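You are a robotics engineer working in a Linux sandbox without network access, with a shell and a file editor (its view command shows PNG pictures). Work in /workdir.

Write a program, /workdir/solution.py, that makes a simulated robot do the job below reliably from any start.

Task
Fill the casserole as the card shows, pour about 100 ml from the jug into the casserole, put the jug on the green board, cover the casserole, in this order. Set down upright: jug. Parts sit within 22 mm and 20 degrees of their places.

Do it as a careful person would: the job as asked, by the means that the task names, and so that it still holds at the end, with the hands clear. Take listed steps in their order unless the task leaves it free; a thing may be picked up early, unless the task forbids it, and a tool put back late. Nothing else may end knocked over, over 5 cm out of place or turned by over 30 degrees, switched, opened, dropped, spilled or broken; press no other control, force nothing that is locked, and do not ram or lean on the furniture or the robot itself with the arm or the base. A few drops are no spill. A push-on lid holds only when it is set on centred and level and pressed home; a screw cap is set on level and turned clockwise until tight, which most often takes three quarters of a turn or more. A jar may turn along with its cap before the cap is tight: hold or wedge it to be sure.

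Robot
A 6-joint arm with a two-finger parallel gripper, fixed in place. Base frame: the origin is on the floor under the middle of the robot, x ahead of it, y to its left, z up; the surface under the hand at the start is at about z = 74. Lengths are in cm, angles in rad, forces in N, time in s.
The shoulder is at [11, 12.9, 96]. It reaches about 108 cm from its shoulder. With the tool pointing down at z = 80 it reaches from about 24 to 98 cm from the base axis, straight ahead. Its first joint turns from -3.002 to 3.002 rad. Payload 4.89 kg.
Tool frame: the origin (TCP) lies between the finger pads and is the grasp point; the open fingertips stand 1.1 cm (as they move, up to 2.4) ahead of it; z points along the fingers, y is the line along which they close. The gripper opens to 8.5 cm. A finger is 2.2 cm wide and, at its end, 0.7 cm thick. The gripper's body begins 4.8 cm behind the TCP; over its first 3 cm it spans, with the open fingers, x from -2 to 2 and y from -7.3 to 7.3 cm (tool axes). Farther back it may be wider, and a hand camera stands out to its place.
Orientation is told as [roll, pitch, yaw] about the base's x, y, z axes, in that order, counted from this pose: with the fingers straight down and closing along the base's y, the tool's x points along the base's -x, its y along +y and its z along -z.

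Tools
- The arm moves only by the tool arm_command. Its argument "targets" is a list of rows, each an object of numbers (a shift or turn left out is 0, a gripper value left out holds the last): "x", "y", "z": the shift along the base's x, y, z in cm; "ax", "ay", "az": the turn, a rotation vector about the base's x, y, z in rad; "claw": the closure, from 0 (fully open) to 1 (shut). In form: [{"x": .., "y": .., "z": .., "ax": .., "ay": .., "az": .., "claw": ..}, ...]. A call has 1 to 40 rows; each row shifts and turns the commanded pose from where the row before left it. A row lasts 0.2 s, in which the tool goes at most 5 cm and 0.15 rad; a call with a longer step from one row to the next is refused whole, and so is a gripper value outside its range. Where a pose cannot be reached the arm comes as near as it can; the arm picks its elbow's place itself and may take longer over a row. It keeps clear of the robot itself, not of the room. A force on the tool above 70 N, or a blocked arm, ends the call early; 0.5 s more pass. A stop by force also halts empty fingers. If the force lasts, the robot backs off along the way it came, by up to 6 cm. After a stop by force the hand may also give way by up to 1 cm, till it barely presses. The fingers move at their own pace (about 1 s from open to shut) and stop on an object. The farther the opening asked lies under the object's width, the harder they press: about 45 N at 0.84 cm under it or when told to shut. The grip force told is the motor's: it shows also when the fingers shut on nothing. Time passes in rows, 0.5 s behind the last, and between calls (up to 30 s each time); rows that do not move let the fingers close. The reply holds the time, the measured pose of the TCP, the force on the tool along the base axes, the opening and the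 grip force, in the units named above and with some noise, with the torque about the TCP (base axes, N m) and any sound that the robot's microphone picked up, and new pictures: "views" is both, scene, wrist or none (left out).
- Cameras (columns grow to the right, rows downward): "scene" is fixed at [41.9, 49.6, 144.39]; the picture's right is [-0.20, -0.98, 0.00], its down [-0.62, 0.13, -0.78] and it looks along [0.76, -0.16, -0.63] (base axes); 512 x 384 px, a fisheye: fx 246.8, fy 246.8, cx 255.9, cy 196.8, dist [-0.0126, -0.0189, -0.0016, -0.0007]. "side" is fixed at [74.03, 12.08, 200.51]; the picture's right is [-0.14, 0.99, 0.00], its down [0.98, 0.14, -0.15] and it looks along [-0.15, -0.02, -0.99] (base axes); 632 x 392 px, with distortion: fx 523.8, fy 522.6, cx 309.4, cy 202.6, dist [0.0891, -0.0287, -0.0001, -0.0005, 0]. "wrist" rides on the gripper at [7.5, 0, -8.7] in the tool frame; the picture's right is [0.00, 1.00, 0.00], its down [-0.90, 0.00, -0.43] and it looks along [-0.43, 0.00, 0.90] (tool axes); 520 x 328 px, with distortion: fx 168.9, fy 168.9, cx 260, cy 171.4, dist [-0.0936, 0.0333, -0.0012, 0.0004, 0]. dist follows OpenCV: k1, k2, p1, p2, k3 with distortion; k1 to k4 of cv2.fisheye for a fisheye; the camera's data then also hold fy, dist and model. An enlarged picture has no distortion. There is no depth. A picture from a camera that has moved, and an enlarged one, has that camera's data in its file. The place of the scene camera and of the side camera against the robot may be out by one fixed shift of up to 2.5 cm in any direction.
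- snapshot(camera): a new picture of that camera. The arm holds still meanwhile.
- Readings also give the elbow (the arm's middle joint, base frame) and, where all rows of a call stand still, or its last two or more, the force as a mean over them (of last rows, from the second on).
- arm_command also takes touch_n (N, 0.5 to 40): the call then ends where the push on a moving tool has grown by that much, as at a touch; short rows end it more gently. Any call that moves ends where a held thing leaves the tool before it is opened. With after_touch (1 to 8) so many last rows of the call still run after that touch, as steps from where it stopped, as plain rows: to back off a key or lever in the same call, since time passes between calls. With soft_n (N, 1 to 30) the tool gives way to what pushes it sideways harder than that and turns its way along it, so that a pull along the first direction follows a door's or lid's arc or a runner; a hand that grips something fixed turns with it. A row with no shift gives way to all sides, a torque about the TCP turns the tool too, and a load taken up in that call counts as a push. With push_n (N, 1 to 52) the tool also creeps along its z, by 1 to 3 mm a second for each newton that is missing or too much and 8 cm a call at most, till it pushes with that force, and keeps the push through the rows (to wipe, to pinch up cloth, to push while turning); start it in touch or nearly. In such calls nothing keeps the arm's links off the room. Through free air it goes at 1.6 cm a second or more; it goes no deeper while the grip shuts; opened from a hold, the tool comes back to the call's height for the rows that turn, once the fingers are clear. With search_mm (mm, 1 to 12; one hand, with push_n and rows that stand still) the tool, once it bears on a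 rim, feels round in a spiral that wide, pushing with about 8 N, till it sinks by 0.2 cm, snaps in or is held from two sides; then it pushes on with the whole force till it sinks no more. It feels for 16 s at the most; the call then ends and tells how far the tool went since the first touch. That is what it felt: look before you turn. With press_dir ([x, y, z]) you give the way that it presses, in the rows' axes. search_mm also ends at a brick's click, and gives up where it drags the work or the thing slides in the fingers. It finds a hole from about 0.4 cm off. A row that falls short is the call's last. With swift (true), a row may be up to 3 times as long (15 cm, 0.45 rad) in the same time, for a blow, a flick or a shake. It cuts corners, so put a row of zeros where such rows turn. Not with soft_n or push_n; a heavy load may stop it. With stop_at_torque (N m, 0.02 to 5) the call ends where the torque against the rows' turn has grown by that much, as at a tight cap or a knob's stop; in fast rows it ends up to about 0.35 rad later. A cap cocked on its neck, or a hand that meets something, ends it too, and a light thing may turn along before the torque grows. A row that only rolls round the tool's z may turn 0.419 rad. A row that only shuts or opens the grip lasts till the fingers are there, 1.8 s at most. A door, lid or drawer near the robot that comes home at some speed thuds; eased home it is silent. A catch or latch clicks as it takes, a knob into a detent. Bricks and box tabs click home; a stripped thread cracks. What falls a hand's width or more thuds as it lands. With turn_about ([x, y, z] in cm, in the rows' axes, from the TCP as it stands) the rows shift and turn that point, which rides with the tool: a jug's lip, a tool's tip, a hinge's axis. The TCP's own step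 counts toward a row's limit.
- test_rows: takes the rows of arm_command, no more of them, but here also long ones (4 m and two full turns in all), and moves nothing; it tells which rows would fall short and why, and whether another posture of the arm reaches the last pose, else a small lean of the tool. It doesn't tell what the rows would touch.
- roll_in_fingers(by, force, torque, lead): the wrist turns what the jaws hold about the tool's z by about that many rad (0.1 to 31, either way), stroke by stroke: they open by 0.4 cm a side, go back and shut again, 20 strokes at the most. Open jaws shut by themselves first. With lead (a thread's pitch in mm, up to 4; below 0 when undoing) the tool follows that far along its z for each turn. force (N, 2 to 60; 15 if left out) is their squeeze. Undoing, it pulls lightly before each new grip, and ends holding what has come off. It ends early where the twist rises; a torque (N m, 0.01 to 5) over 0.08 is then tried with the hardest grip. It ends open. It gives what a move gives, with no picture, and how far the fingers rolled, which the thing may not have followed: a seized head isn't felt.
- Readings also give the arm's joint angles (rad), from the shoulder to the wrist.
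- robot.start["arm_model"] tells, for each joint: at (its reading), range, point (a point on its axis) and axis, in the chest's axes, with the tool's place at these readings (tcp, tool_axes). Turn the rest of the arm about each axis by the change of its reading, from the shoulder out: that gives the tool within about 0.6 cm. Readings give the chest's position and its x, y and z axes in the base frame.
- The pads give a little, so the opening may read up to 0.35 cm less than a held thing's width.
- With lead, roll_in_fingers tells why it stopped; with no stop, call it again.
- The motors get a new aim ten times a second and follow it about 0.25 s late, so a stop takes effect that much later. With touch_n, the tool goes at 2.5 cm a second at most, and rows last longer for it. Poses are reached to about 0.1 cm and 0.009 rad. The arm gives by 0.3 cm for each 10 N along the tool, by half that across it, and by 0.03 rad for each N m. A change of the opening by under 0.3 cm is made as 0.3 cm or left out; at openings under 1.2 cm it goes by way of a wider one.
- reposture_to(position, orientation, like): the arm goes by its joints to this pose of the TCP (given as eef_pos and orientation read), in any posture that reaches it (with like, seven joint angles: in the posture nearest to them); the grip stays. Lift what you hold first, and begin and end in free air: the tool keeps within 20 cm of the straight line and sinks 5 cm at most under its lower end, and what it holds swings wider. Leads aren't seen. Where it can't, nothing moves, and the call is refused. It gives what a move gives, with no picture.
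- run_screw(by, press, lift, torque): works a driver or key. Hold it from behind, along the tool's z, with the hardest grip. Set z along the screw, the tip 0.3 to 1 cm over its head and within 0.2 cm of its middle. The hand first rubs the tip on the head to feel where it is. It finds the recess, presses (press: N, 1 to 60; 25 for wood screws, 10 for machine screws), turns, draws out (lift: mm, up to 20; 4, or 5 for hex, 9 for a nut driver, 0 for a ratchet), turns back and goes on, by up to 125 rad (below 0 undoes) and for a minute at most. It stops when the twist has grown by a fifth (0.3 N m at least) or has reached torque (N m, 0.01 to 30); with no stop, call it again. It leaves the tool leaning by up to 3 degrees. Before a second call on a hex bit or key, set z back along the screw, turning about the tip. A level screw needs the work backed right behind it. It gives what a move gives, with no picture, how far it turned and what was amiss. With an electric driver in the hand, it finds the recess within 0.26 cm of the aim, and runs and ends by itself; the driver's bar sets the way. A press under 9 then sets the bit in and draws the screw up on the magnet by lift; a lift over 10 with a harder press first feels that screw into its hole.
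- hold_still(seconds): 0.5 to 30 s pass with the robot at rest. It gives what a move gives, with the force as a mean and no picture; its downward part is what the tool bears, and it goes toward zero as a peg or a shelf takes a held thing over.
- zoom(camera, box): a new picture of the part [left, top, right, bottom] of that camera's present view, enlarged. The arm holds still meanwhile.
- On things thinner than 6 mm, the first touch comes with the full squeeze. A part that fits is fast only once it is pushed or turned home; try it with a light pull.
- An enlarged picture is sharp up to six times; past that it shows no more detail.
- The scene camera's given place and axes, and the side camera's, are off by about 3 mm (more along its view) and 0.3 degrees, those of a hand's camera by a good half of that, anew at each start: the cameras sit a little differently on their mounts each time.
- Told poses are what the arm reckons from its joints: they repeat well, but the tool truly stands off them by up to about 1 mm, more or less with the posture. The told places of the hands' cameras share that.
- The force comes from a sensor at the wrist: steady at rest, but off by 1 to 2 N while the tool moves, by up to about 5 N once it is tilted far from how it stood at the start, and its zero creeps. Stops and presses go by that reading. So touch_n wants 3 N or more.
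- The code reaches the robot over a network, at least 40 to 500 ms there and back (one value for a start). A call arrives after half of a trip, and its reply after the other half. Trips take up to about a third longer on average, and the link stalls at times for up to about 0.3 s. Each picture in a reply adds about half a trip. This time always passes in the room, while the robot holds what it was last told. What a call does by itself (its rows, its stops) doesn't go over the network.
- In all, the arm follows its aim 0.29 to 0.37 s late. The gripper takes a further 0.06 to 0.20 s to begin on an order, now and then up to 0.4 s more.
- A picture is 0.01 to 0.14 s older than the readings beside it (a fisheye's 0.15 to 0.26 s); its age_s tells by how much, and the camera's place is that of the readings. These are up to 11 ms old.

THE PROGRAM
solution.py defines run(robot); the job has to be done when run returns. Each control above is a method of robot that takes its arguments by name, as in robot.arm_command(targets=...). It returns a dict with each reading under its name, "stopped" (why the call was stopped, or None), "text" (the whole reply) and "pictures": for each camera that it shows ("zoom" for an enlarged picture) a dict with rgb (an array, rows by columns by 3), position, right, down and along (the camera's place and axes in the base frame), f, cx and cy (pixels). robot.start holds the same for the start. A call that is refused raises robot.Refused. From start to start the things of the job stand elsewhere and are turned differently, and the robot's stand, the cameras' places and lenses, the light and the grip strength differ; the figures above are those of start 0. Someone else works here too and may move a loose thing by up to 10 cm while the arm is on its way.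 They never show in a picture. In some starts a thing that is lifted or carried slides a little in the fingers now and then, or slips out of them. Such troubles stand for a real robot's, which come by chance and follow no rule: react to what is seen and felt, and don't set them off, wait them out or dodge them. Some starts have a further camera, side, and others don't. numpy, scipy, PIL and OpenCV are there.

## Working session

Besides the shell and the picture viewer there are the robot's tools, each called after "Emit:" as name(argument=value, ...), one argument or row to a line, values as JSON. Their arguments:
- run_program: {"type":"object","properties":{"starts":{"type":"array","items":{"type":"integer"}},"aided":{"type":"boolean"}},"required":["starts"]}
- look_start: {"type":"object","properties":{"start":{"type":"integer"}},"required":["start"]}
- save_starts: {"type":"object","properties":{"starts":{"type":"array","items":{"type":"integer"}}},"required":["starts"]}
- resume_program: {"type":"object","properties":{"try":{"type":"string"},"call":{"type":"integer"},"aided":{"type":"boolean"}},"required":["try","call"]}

Start 0 reads:
t: 0.0
eef_pos: [59.57, -6.34, 112.85]
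orientation: [0.0, 0.0, 0.002]
ft_force: [0.0, 0.0, 0.0]
moment: [0.0, 0.0, 0.0]
grip_width: 8.52
gripper_force: 0.0
joint angles: [-0.37, 0.073, 0.0, 1.532, 1.604, 1.571, -0.372]
elbow: [9.1, -0.5, 138.41]
chest position: [-0.01, 0.01, 95.99]
chest axes: [[1.0, 0.0004, 0.0], [-0.0004, 1.0, 0.0], [0.0, 0.0, 1.0]]
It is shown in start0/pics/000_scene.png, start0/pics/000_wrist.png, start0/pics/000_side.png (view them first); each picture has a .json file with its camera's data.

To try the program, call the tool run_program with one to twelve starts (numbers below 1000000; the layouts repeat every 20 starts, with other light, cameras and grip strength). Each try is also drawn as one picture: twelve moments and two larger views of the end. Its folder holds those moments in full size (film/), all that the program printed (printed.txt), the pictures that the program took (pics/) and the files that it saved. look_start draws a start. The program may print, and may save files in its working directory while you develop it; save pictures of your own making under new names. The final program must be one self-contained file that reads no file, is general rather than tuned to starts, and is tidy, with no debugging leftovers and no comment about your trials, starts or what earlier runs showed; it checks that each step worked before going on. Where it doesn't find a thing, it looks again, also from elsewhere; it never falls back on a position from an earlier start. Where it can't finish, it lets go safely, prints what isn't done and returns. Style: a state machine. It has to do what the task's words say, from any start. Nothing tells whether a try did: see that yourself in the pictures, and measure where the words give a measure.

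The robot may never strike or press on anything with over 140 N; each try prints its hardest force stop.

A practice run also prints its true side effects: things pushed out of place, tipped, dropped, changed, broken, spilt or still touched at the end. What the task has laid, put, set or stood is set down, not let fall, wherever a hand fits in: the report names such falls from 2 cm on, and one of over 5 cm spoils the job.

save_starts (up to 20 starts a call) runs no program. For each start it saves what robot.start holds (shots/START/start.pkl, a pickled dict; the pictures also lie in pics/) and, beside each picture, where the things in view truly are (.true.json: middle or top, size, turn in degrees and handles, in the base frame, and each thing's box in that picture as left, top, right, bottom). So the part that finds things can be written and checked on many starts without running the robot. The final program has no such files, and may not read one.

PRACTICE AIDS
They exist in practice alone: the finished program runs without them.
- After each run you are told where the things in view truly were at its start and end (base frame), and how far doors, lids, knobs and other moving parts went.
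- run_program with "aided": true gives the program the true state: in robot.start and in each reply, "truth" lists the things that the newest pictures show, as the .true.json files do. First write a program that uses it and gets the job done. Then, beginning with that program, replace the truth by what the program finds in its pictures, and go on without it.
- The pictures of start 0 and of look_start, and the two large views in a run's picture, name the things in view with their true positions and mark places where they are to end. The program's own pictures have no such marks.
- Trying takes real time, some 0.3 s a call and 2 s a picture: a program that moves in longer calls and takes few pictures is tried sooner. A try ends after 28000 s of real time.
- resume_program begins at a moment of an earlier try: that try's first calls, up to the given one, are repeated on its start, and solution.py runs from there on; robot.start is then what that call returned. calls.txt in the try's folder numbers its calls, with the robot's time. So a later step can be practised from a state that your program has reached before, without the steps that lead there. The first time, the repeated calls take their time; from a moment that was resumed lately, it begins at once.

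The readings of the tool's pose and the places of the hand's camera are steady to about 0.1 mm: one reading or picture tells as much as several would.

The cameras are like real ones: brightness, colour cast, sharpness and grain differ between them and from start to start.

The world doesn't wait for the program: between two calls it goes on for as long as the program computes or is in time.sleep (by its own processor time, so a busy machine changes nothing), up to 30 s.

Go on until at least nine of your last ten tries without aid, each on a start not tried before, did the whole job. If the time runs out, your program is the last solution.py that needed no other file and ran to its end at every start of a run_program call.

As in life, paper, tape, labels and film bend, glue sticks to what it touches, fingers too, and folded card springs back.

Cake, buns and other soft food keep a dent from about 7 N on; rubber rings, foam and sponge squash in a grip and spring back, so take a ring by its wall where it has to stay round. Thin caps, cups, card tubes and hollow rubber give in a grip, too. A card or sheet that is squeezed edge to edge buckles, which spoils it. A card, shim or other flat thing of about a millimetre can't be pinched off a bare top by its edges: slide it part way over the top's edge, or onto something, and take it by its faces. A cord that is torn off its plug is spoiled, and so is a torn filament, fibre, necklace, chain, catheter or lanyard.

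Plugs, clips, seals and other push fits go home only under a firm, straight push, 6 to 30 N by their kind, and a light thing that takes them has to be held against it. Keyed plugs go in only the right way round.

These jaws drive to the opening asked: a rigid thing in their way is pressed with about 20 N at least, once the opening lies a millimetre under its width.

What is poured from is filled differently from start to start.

```bash
cd /workdir; ls -laR . | head -50; cat start0/pics/*.json; nproc; free -g; python3 -c "import cv2, scipy, numpy; print(cv2.__version__, scipy.__version__, numpy.__version__)"; python3 --version
```

```text
.:
total 16
drwxr-xr-x  4 agent agent 4096 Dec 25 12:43 .
drwxr-xr-x 22 root  root  4096 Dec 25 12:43 ..
drwxr-xr-x  2 agent agent 4096 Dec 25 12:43 pics
drwxr-xr-x  3 agent agent 4096 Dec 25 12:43 start0

./pics:
total 8
drwxr-xr-x 2 agent agent 4096 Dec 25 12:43 .
drwxr-xr-x 4 agent agent 4096 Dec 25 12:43 ..

./start0:
total 12
drwxr-xr-x 3 agent agent 4096 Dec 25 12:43 .
drwxr-xr-x 4 agent agent 4096 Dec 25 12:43 ..
drwxr-xr-x 2 agent agent 4096 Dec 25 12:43 pics

./start0/pics:
total 864
drwxr-xr-x 2 agent agent   4096 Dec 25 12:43 .
drwxr-xr-x 3 agent agent   4096 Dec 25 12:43 ..
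-rw-r--r-- 1 agent agent    272 Jan  1  1970 000_scene.json
-rw-r--r-- 1 agent agent 241914 Jan  1  1970 000_scene.png
-rw-r--r-- 1 agent agent    276 Jan  1  1970 000_side.json
-rw-r--r-- 1 agent agent 345820 Jan  1  1970 000_side.png
-rw-r--r-- 1 agent agent    270 Jan  1  1970 000_wrist.json
-rw-r--r-- 1 agent agent 268428 Jan  1  1970 000_wrist.png
{"position": [41.9, 49.6, 144.39], "right": [-0.203, -0.9792, 0.0], "down": [-0.6177, 0.128, -0.7759], "along": [0.7597, -0.1575, -0.6309], "f": 246.8, "cx": 255.9, "cy": 196.8, "fy": 246.8, "dist": [-0.0126, -0.0189, -0.0016, -0.0007], "model": "fisheye", "age_s": 0.253}{"position": [74.03, 12.08, 200.51], "right": [-0.1379, 0.9904, 0.0], "down": [0.9794, 0.1364, -0.1486], "along": [-0.1472, -0.0205, -0.9889], "f": 523.8, "cx": 309.4, "cy": 202.6, "fy": 522.6, "dist": [0.0891, -0.0287, -0.0001, -0.0005, 0], "model": "radial", "age_s": 0.133}{"position": [52.08, -6.41, 121.66], "right": [-0.0019, 1.0, -0.001], "down": [0.9029, 0.0021, 0.4297], "along": [0.4297, -0.0, -0.9029], "f": 168.9, "cx": 260.0, "cy": 171.4, "fy": 168.9, "dist": [-0.0936, 0.0333, -0.0012, 0.0004, 0], "model": "radial", "age_s": 0.107}2
               total        used        free      shared  buff/cache   available
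Mem:               3           0           3           0           0           3
Swap:              0           0           0
4.12.0 1.16.1 2.3.5
Python 3.13.15
```

View /workdir/start0/pics/000_scene.png

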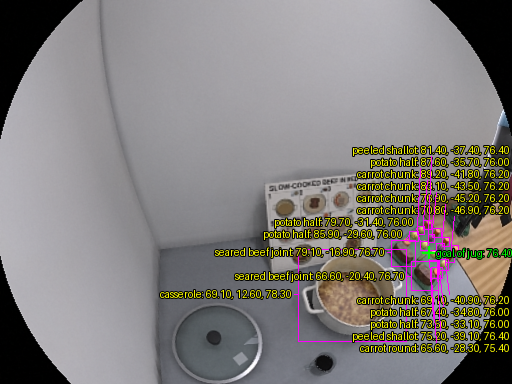

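View /workdir/start0/pics/000_wrist.png

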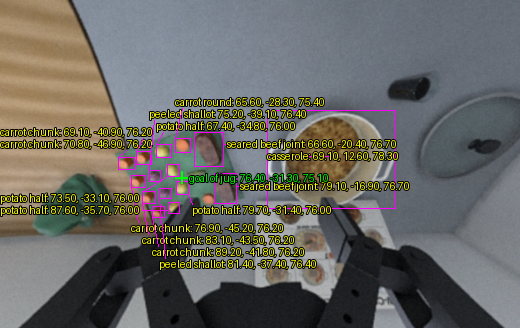

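View /workdir/start0/pics/000_side.png

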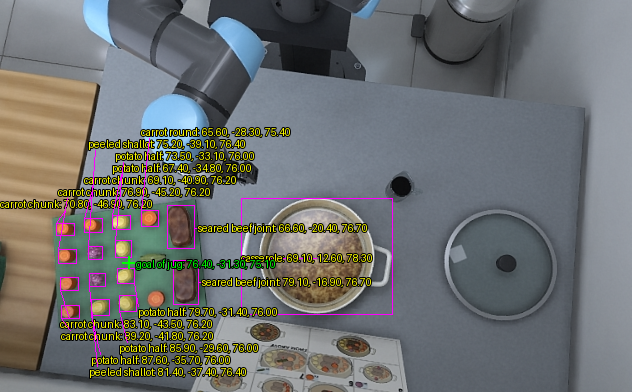

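Emit:
save_starts(
  starts=[0,1,2,3,4,5,6,7,8,9,10,11,12,13,14,15,16,17,18,19],
)

```text
shots/0: start.pkl, pics/000_scene.true.json, pics/000_wrist.true.json, pics/000_side.true.json
shots/1: start.pkl, pics/000_scene.true.json, pics/000_wrist.true.json, pics/000_side.true.json
shots/2: start.pkl, pics/000_scene.true.json, pics/000_wrist.true.json, pics/000_side.true.json
shots/3: start.pkl, pics/000_scene.true.json, pics/000_wrist.true.json, pics/000_side.true.json
shots/4: start.pkl, pics/000_scene.true.json, pics/000_wrist.true.json, pics/000_side.true.json
shots/5: start.pkl, pics/000_scene.true.json, pics/000_wrist.true.json, pics/000_side.true.json
shots/6: start.pkl, pics/000_scene.true.json, pics/000_wrist.true.json, pics/000_side.true.json
shots/7: start.pkl, pics/000_scene.true.json, pics/000_wrist.true.json, pics/000_side.true.json
shots/8: start.pkl, pics/000_scene.true.json, pics/000_wrist.true.json, pics/000_side.true.json
shots/9: start.pkl, pics/000_scene.true.json, pics/000_wrist.true.json, pics/000_side.true.json
shots/10: start.pkl, pics/000_scene.true.json, pics/000_wrist.true.json, pics/000_side.true.json
shots/11: start.pkl, pics/000_scene.true.json, pics/000_wrist.true.json, pics/000_side.true.json
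shots/12: start.pkl, pics/000_scene.true.json, pics/000_wrist.true.json, pics/000_side.true.json
shots/13: start.pkl, pics/000_scene.true.json, pics/000_wrist.true.json, pics/000_side.true.json
shots/14: start.pkl, pics/000_scene.true.json, pics/000_wrist.true.json, pics/000_side.true.json
shots/15: start.pkl, pics/000_scene.true.json, pics/000_wrist.true.json, pics/000_side.true.json
shots/16: start.pkl, pics/000_scene.true.json, pics/000_wrist.true.json, pics/000_side.true.json
shots/17: start.pkl, pics/000_scene.true.json, pics/000_wrist.true.json, pics/000_side.true.json
shots/18: start.pkl, pics/000_scene.true.json, pics/000_wrist.true.json, pics/000_side.true.json
shots/19: start.pkl, pics/000_scene.true.json, pics/000_wrist.true.json, pics/000_side.true.json
```

```bash
cd /workdir; ls shots/0 shots/0/pics; cat shots/0/pics/000_side.true.json; echo; python3 -c "
import pickle
d=pickle.load(open('shots/0/start.pkl','rb'))
for k,v in d.items():
    if k=='pictures':
        for c,p in v.items(): print(c,{a:(b if a!='rgb' else b.shape) for a,b in p.items()})
    else: print(k,':',v)
"
```

```text
shots/0:
pics
start.pkl

shots/0/pics:
000_scene.json
000_scene.png
000_scene.true.json
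000_side.json
000_side.png
000_side.true.json
000_wrist.json
000_wrist.png
000_wrist.true.json
{"time_s": 0.0, "things": [{"name": "casserole", "centre": [69.1, 12.6, 78.3], "size": [34.4, 26.0, 8.5], "yaw": -93.0, "tilt": 0, "foot_top_z": [74.0, 82.5], "box": [241, 198, 392, 314]}, {"name": "seared beef joint", "centre": [66.6, -20.4, 76.7], "size": [10.0, 5.0, 3.8], "yaw": 19.0, "tilt": 0, "foot_top_z": [74.8, 78.6], "box": [167, 205, 194, 248]}, {"name": "seared beef joint", "centre": [79.1, -16.9, 76.7], "size": [10.0, 5.0, 3.8], "yaw": 13.0, "tilt": 0, "foot_top_z": [74.8, 78.6], "box": [173, 260, 198, 304]}, {"name": "carrot chunk", "centre": [70.8, -46.9, 76.2], "size": [3.0, 2.9, 2.8], "yaw": 73.0, "tilt": 0, "foot_top_z": [74.8, 77.6], "box": [56, 223, 74, 235]}, {"name": "carrot chunk", "centre": [76.9, -45.2, 76.2], "size": [3.0, 2.9, 2.8], "yaw": 19.0, "tilt": 0, "foot_top_z": [74.8, 77.6], "box": [58, 249, 76, 263]}, {"name": "carrot chunk", "centre": [83.1, -43.5, 76.2], "size": [3.0, 2.9, 2.8], "yaw": 159.0, "tilt": 0, "foot_top_z": [74.8, 77.6], "box": [60, 277, 78, 290]}, {"name": "carrot chunk", "centre": [89.2, -41.8, 76.2], "size": [3.0, 2.9, 2.8], "yaw": 68.0, "tilt": 0, "foot_top_z": [74.8, 77.6], "box": [61, 305, 79, 318]}, {"name": "carrot chunk", "centre": [69.1, -40.9, 76.2], "size": [3.0, 2.9, 2.8], "yaw": 61.0, "tilt": 0, "foot_top_z": [74.8, 77.6], "box": [84, 218, 102, 232]}, {"name": "potato half", "centre": [67.4, -34.8, 76.0], "size": [3.8, 3.2, 2.5], "yaw": 107.0, "tilt": 0, "foot_top_z": [74.8, 77.3], "box": [112, 215, 130, 229]}, {"name": "potato half", "centre": [73.5, -33.1, 76.0], "size": [3.8, 3.2, 2.5], "yaw": -163.0, "tilt": 0, "foot_top_z": [74.8, 77.3], "box": [115, 240, 131, 257]}, {"name": "potato half", "centre": [79.7, -31.4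, 76.0], "size": [3.8, 3.2, 2.5], "yaw": 131.0, "tilt": 0, "foot_top_z": [74.8, 77.3], "box": [117, 268, 134, 283]}, {"name": "potato half", "centre": [85.9, -29.6, 76.0], "size": [3.8, 3.2, 2.5], "yaw": 52.0, "tilt": 0, "foot_top_z": [74.8, 77.3], "box": [119, 295, 136, 311]}, {"name": "potato half", "centre": [87.6, -35.7, 76.0], "size": [3.8, 3.2, 2.5], "yaw": 122.0, "tilt": 0, "foot_top_z": [74.8, 77.3], "box": [91, 299, 109, 315]}, {"name": "peeled shallot", "centre": [75.2, -39.1, 76.4], "size": [3.1, 3.1, 3.3], "yaw": 22.0, "tilt": 0, "foot_top_z": [74.8, 78.1], "box": [88, 246, 102, 259]}, {"name": "peeled shallot", "centre": [81.4, -37.4, 76.4], "size": [3.1, 3.1, 3.3], "yaw": 103.0, "tilt": 0, "foot_top_z": [74.8, 78.1], "box": [89, 273, 105, 286]}, {"name": "carrot round", "centre": [65.6, -28.3, 75.4], "size": [3.7, 3.6, 1.2], "yaw": 129.0, "tilt": 0, "foot_top_z": [74.8, 76.0], "box": [141, 210, 158, 226]}]}
stopped : None
text : t: 0.0
eef_pos: [59.57, -6.34, 112.85]
orientation: [0.0, 0.0, 0.002]
ft_force: [0.0, 0.0, 0.0]
moment: [0.0, 0.0, 0.0]
grip_width: 8.52
gripper_force: 0.0
joint angles: [-0.37, 0.073, 0.0, 1.532, 1.604, 1.571, -0.372]
elbow: [9.1, -0.5, 138.41]
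chest position: [-0.01, 0.01, 95.99]
chest axes: [[1.0, 0.0004, 0.0], [-0.0004, 1.0, 0.0], [0.0, 0.0, 1.0]]
t : 0.0
eef_pos : [59.57, -6.34, 112.85]
orientation : [0.0, 0.0, 0.002]
ft_force : [0.0, 0.0, 0.0]
moment : [0.0, 0.0, 0.0]
grip_width : 8.52
gripper_force : 0.0
joint angles : [-0.37, 0.073, 0.0, 1.532, 1.604, 1.571, -0.372]
elbow : [9.1, -0.5, 138.41]
chest position : [-0.01, 0.01, 95.99]
chest axes : [[1.0, 0.0004, 0.0], [-0.0004, 1.0, 0.0], [0.0, 0.0, 1.0]]
scene {'position': array([ 41.9 ,  49.6 , 144.39]), 'right': array([-0.203 , -0.9792,  0.    ]), 'down': array([-0.6177,  0.128 , -0.7759]), 'along': array([ 0.7597, -0.1575, -0.6309]), 'f': 246.8, 'cx': 255.9, 'cy': 196.8, 'fy': 246.8, 'dist': array([-0.0126, -0.0189, -0.0016, -0.0007]), 'model': 'fisheye', 'age_s': 0.253, 'rgb': (384, 512, 3)}
wrist {'position': array([ 52.08,  -6.41, 121.66]), 'right': array([-0.0019,  1.    , -0.001 ]), 'down': array([0.9029, 0.0021, 0.4297]), 'along': array([ 0.4297, -0.    , -0.9029]), 'f': 168.9, 'cx': 260.0, 'cy': 171.4, 'fy': 168.9, 'dist': array([-0.0936,  0.0333, -0.0012,  0.0004,  0.    ]), 'model': 'radial', 'age_s': 0.107, 'rgb': (328, 520, 3)}
side {'position': array([ 74.03,  12.08, 200.51]), 'right': array([-0.1379,  0.9904,  0.    ]), 'down': array([ 0.9794,  0.1364, -0.1486]), 'along': array([-0.1472, -0.0205, -0.9889]), 'f': 523.8, 'cx': 309.4, 'cy': 202.6, 'fy': 522.6, 'dist': array([ 0.0891, -0.0287, -0.0001, -0.0005,  0.    ]), 'model': 'radial', 'age_s': 0.133, 'rgb': (392, 632, 3)}
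arm_model : {'at': [-0.36949, 0.07313, 0.0, 1.53188, 1.60431, 1.57045, -0.37088], 'range': [[-2.96706, 2.96706], [-1.65806, 1.95477], [0.0, 0.0], [0.03491, 2.86234], [-1.15192, 4.76475], [-2.96706, 2.96706], [-3.05433, 3.05433]], 'point': [[6.0, 0.0, 0.0], [10.98, 12.87, 0.0], [10.98, 12.87, 0.0], [9.15, -0.47, 42.39], [45.68, -14.62, 41.05], [50.27, -2.77, 41.05], [59.59, -6.38, 31.05]], 'axis': [[0.0, 0.0, 1.0], [0.3612, 0.9325, 0.0], [0.0, 0.0, 0.0], [0.3612, 0.9325, 0.0], [-0.3612, -0.9325, 0.0], [-0.9325, 0.3612, 0.0005], [-0.0004, 0.0004, -1.0]], 'slides': [False, False, False, False, False, False, False], 'tcp': [59.58, -6.37, 16.84], 'tool_axes': [[-1.0, -0.0014, 0.0004], [-0.0014, 1.0, 0.0004], [-0.0004, 0.0004, -1.0]]}
```

```bash
cd /workdir; for i in $(seq 0 19); do echo $i $(ls shots/$i/pics | tr '\n' ' '); done; pip list 2>/dev/null
```

```text
0 000_scene.json 000_scene.png 000_scene.true.json 000_side.json 000_side.png 000_side.true.json 000_wrist.json 000_wrist.png 000_wrist.true.json
1 000_scene.json 000_scene.png 000_scene.true.json 000_side.json 000_side.png 000_side.true.json 000_wrist.json 000_wrist.png 000_wrist.true.json
2 000_scene.json 000_scene.png 000_scene.true.json 000_side.json 000_side.png 000_side.true.json 000_wrist.json 000_wrist.png 000_wrist.true.json
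3 000_scene.json 000_scene.png 000_scene.true.json 000_side.json 000_side.png 000_side.true.json 000_wrist.json 000_wrist.png 000_wrist.true.json
4 000_scene.json 000_scene.png 000_scene.true.json 000_side.json 000_side.png 000_side.true.json 000_wrist.json 000_wrist.png 000_wrist.true.json
5 000_scene.json 000_scene.png 000_scene.true.json 000_side.json 000_side.png 000_side.true.json 000_wrist.json 000_wrist.png 000_wrist.true.json
6 000_scene.json 000_scene.png 000_scene.true.json 000_side.json 000_side.png 000_side.true.json 000_wrist.json 000_wrist.png 000_wrist.true.json
7 000_scene.json 000_scene.png 000_scene.true.json 000_side.json 000_side.png 000_side.true.json 000_wrist.json 000_wrist.png 000_wrist.true.json
8 000_scene.json 000_scene.png 000_scene.true.json 000_side.json 000_side.png 000_side.true.json 000_wrist.json 000_wrist.png 000_wrist.true.json
9 000_scene.json 000_scene.png 000_scene.true.json 000_side.json 000_side.png 000_side.true.json 000_wrist.json 000_wrist.png 000_wrist.true.json
10 000_scene.json 000_scene.png 000_scene.true.json 000_side.json 000_side.png 000_side.true.json 000_wrist.json 000_wrist.png 000_wrist.true.json
11 000_scene.json 000_scene.png 000_scene.true.json 000_side.json 000_side.png 000_side.true.json 000_wrist.json 000_wrist.png 000_wrist.true.json
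12 000_scene.json 000_scene.png 000_scene.true.json 000_side.json 000_side.png 000_side.true.json 000_wrist.json 000_wrist.png 000_wrist.true.json
13 000_scene.json 000_scene.png 000_scene.true.json 000_side.json 000_side.png 000_side.true.json 000_wrist.json 000_wrist.png 000_wrist.true.json
14 000_scene.json 000_scene.png 000_scene.true.json 000_side.json 000_side.png 000_side.true.json 000_wrist.json 000_wrist.png 000_wrist.true.json
15 000_scene.json 000_scene.png 000_scene.true.json 000_side.json 000_side.png 000_side.true.json 000_wrist.json 000_wrist.png 000_wrist.true.json
16 000_scene.json 000_scene.png 000_scene.true.json 000_side.json 000_side.png 000_side.true.json 000_wrist.json 000_wrist.png 000_wrist.true.json
17 000_scene.json 000_scene.png 000_scene.true.json 000_side.json 000_side.png 000_side.true.json 000_wrist.json 000_wrist.png 000_wrist.true.json
18 000_scene.json 000_scene.png 000_scene.true.json 000_side.json 000_side.png 000_side.true.json 000_wrist.json 000_wrist.png 000_wrist.true.json
19 000_scene.json 000_scene.png 000_scene.true.json 000_side.json 000_side.png 000_side.true.json 000_wrist.json 000_wrist.png 000_wrist.true.json
```

```bash
cd /workdir; mkdir -p v; cat > mont.py <<'E'
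import cv2, numpy as np, sys
def mont(files, out, cols=2, scale=1.0, labels=None):
    ims=[cv2.imread(f) if isinstance(f,str) else f for f in files]
    h=max(i.shape[0] for i in ims); w=max(i.shape[1] for i in ims)
    rows=(len(ims)+cols-1)//cols
    M=np.zeros((rows*h,cols*w,3),np.uint8)
    for k,i in enumerate(ims):
        i=i.copy()
        if labels: cv2.putText(i,str(labels[k]),(4,16),0,0.55,(0,255,255),2)
        M[k//cols*h:k//cols*h+i.shape[0],k%cols*w:k%cols*w+i.shape[1]]=i
    if scale!=1: M=cv2.resize(M,None,fx=scale,fy=scale,interpolation=cv2.INTER_AREA if scale<1 else cv2.INTER_CUBIC)
    cv2.imwrite(out,M)
if __name__=='__main__':
    mont(sys.argv[4:],sys.argv[1],int(sys.argv[2]),float(sys.argv[3]))
E
python3 -c "
from mont import *
for c in ['side','scene','wrist']:
  for k in range(2):
    r=range(k*10,k*10+10)
    mont([f'shots/{i}/pics/000_{c}.png' for i in r],f'v/{c}{k}.png',3,1.0,list(r))
"
```

```text
(no output)
```

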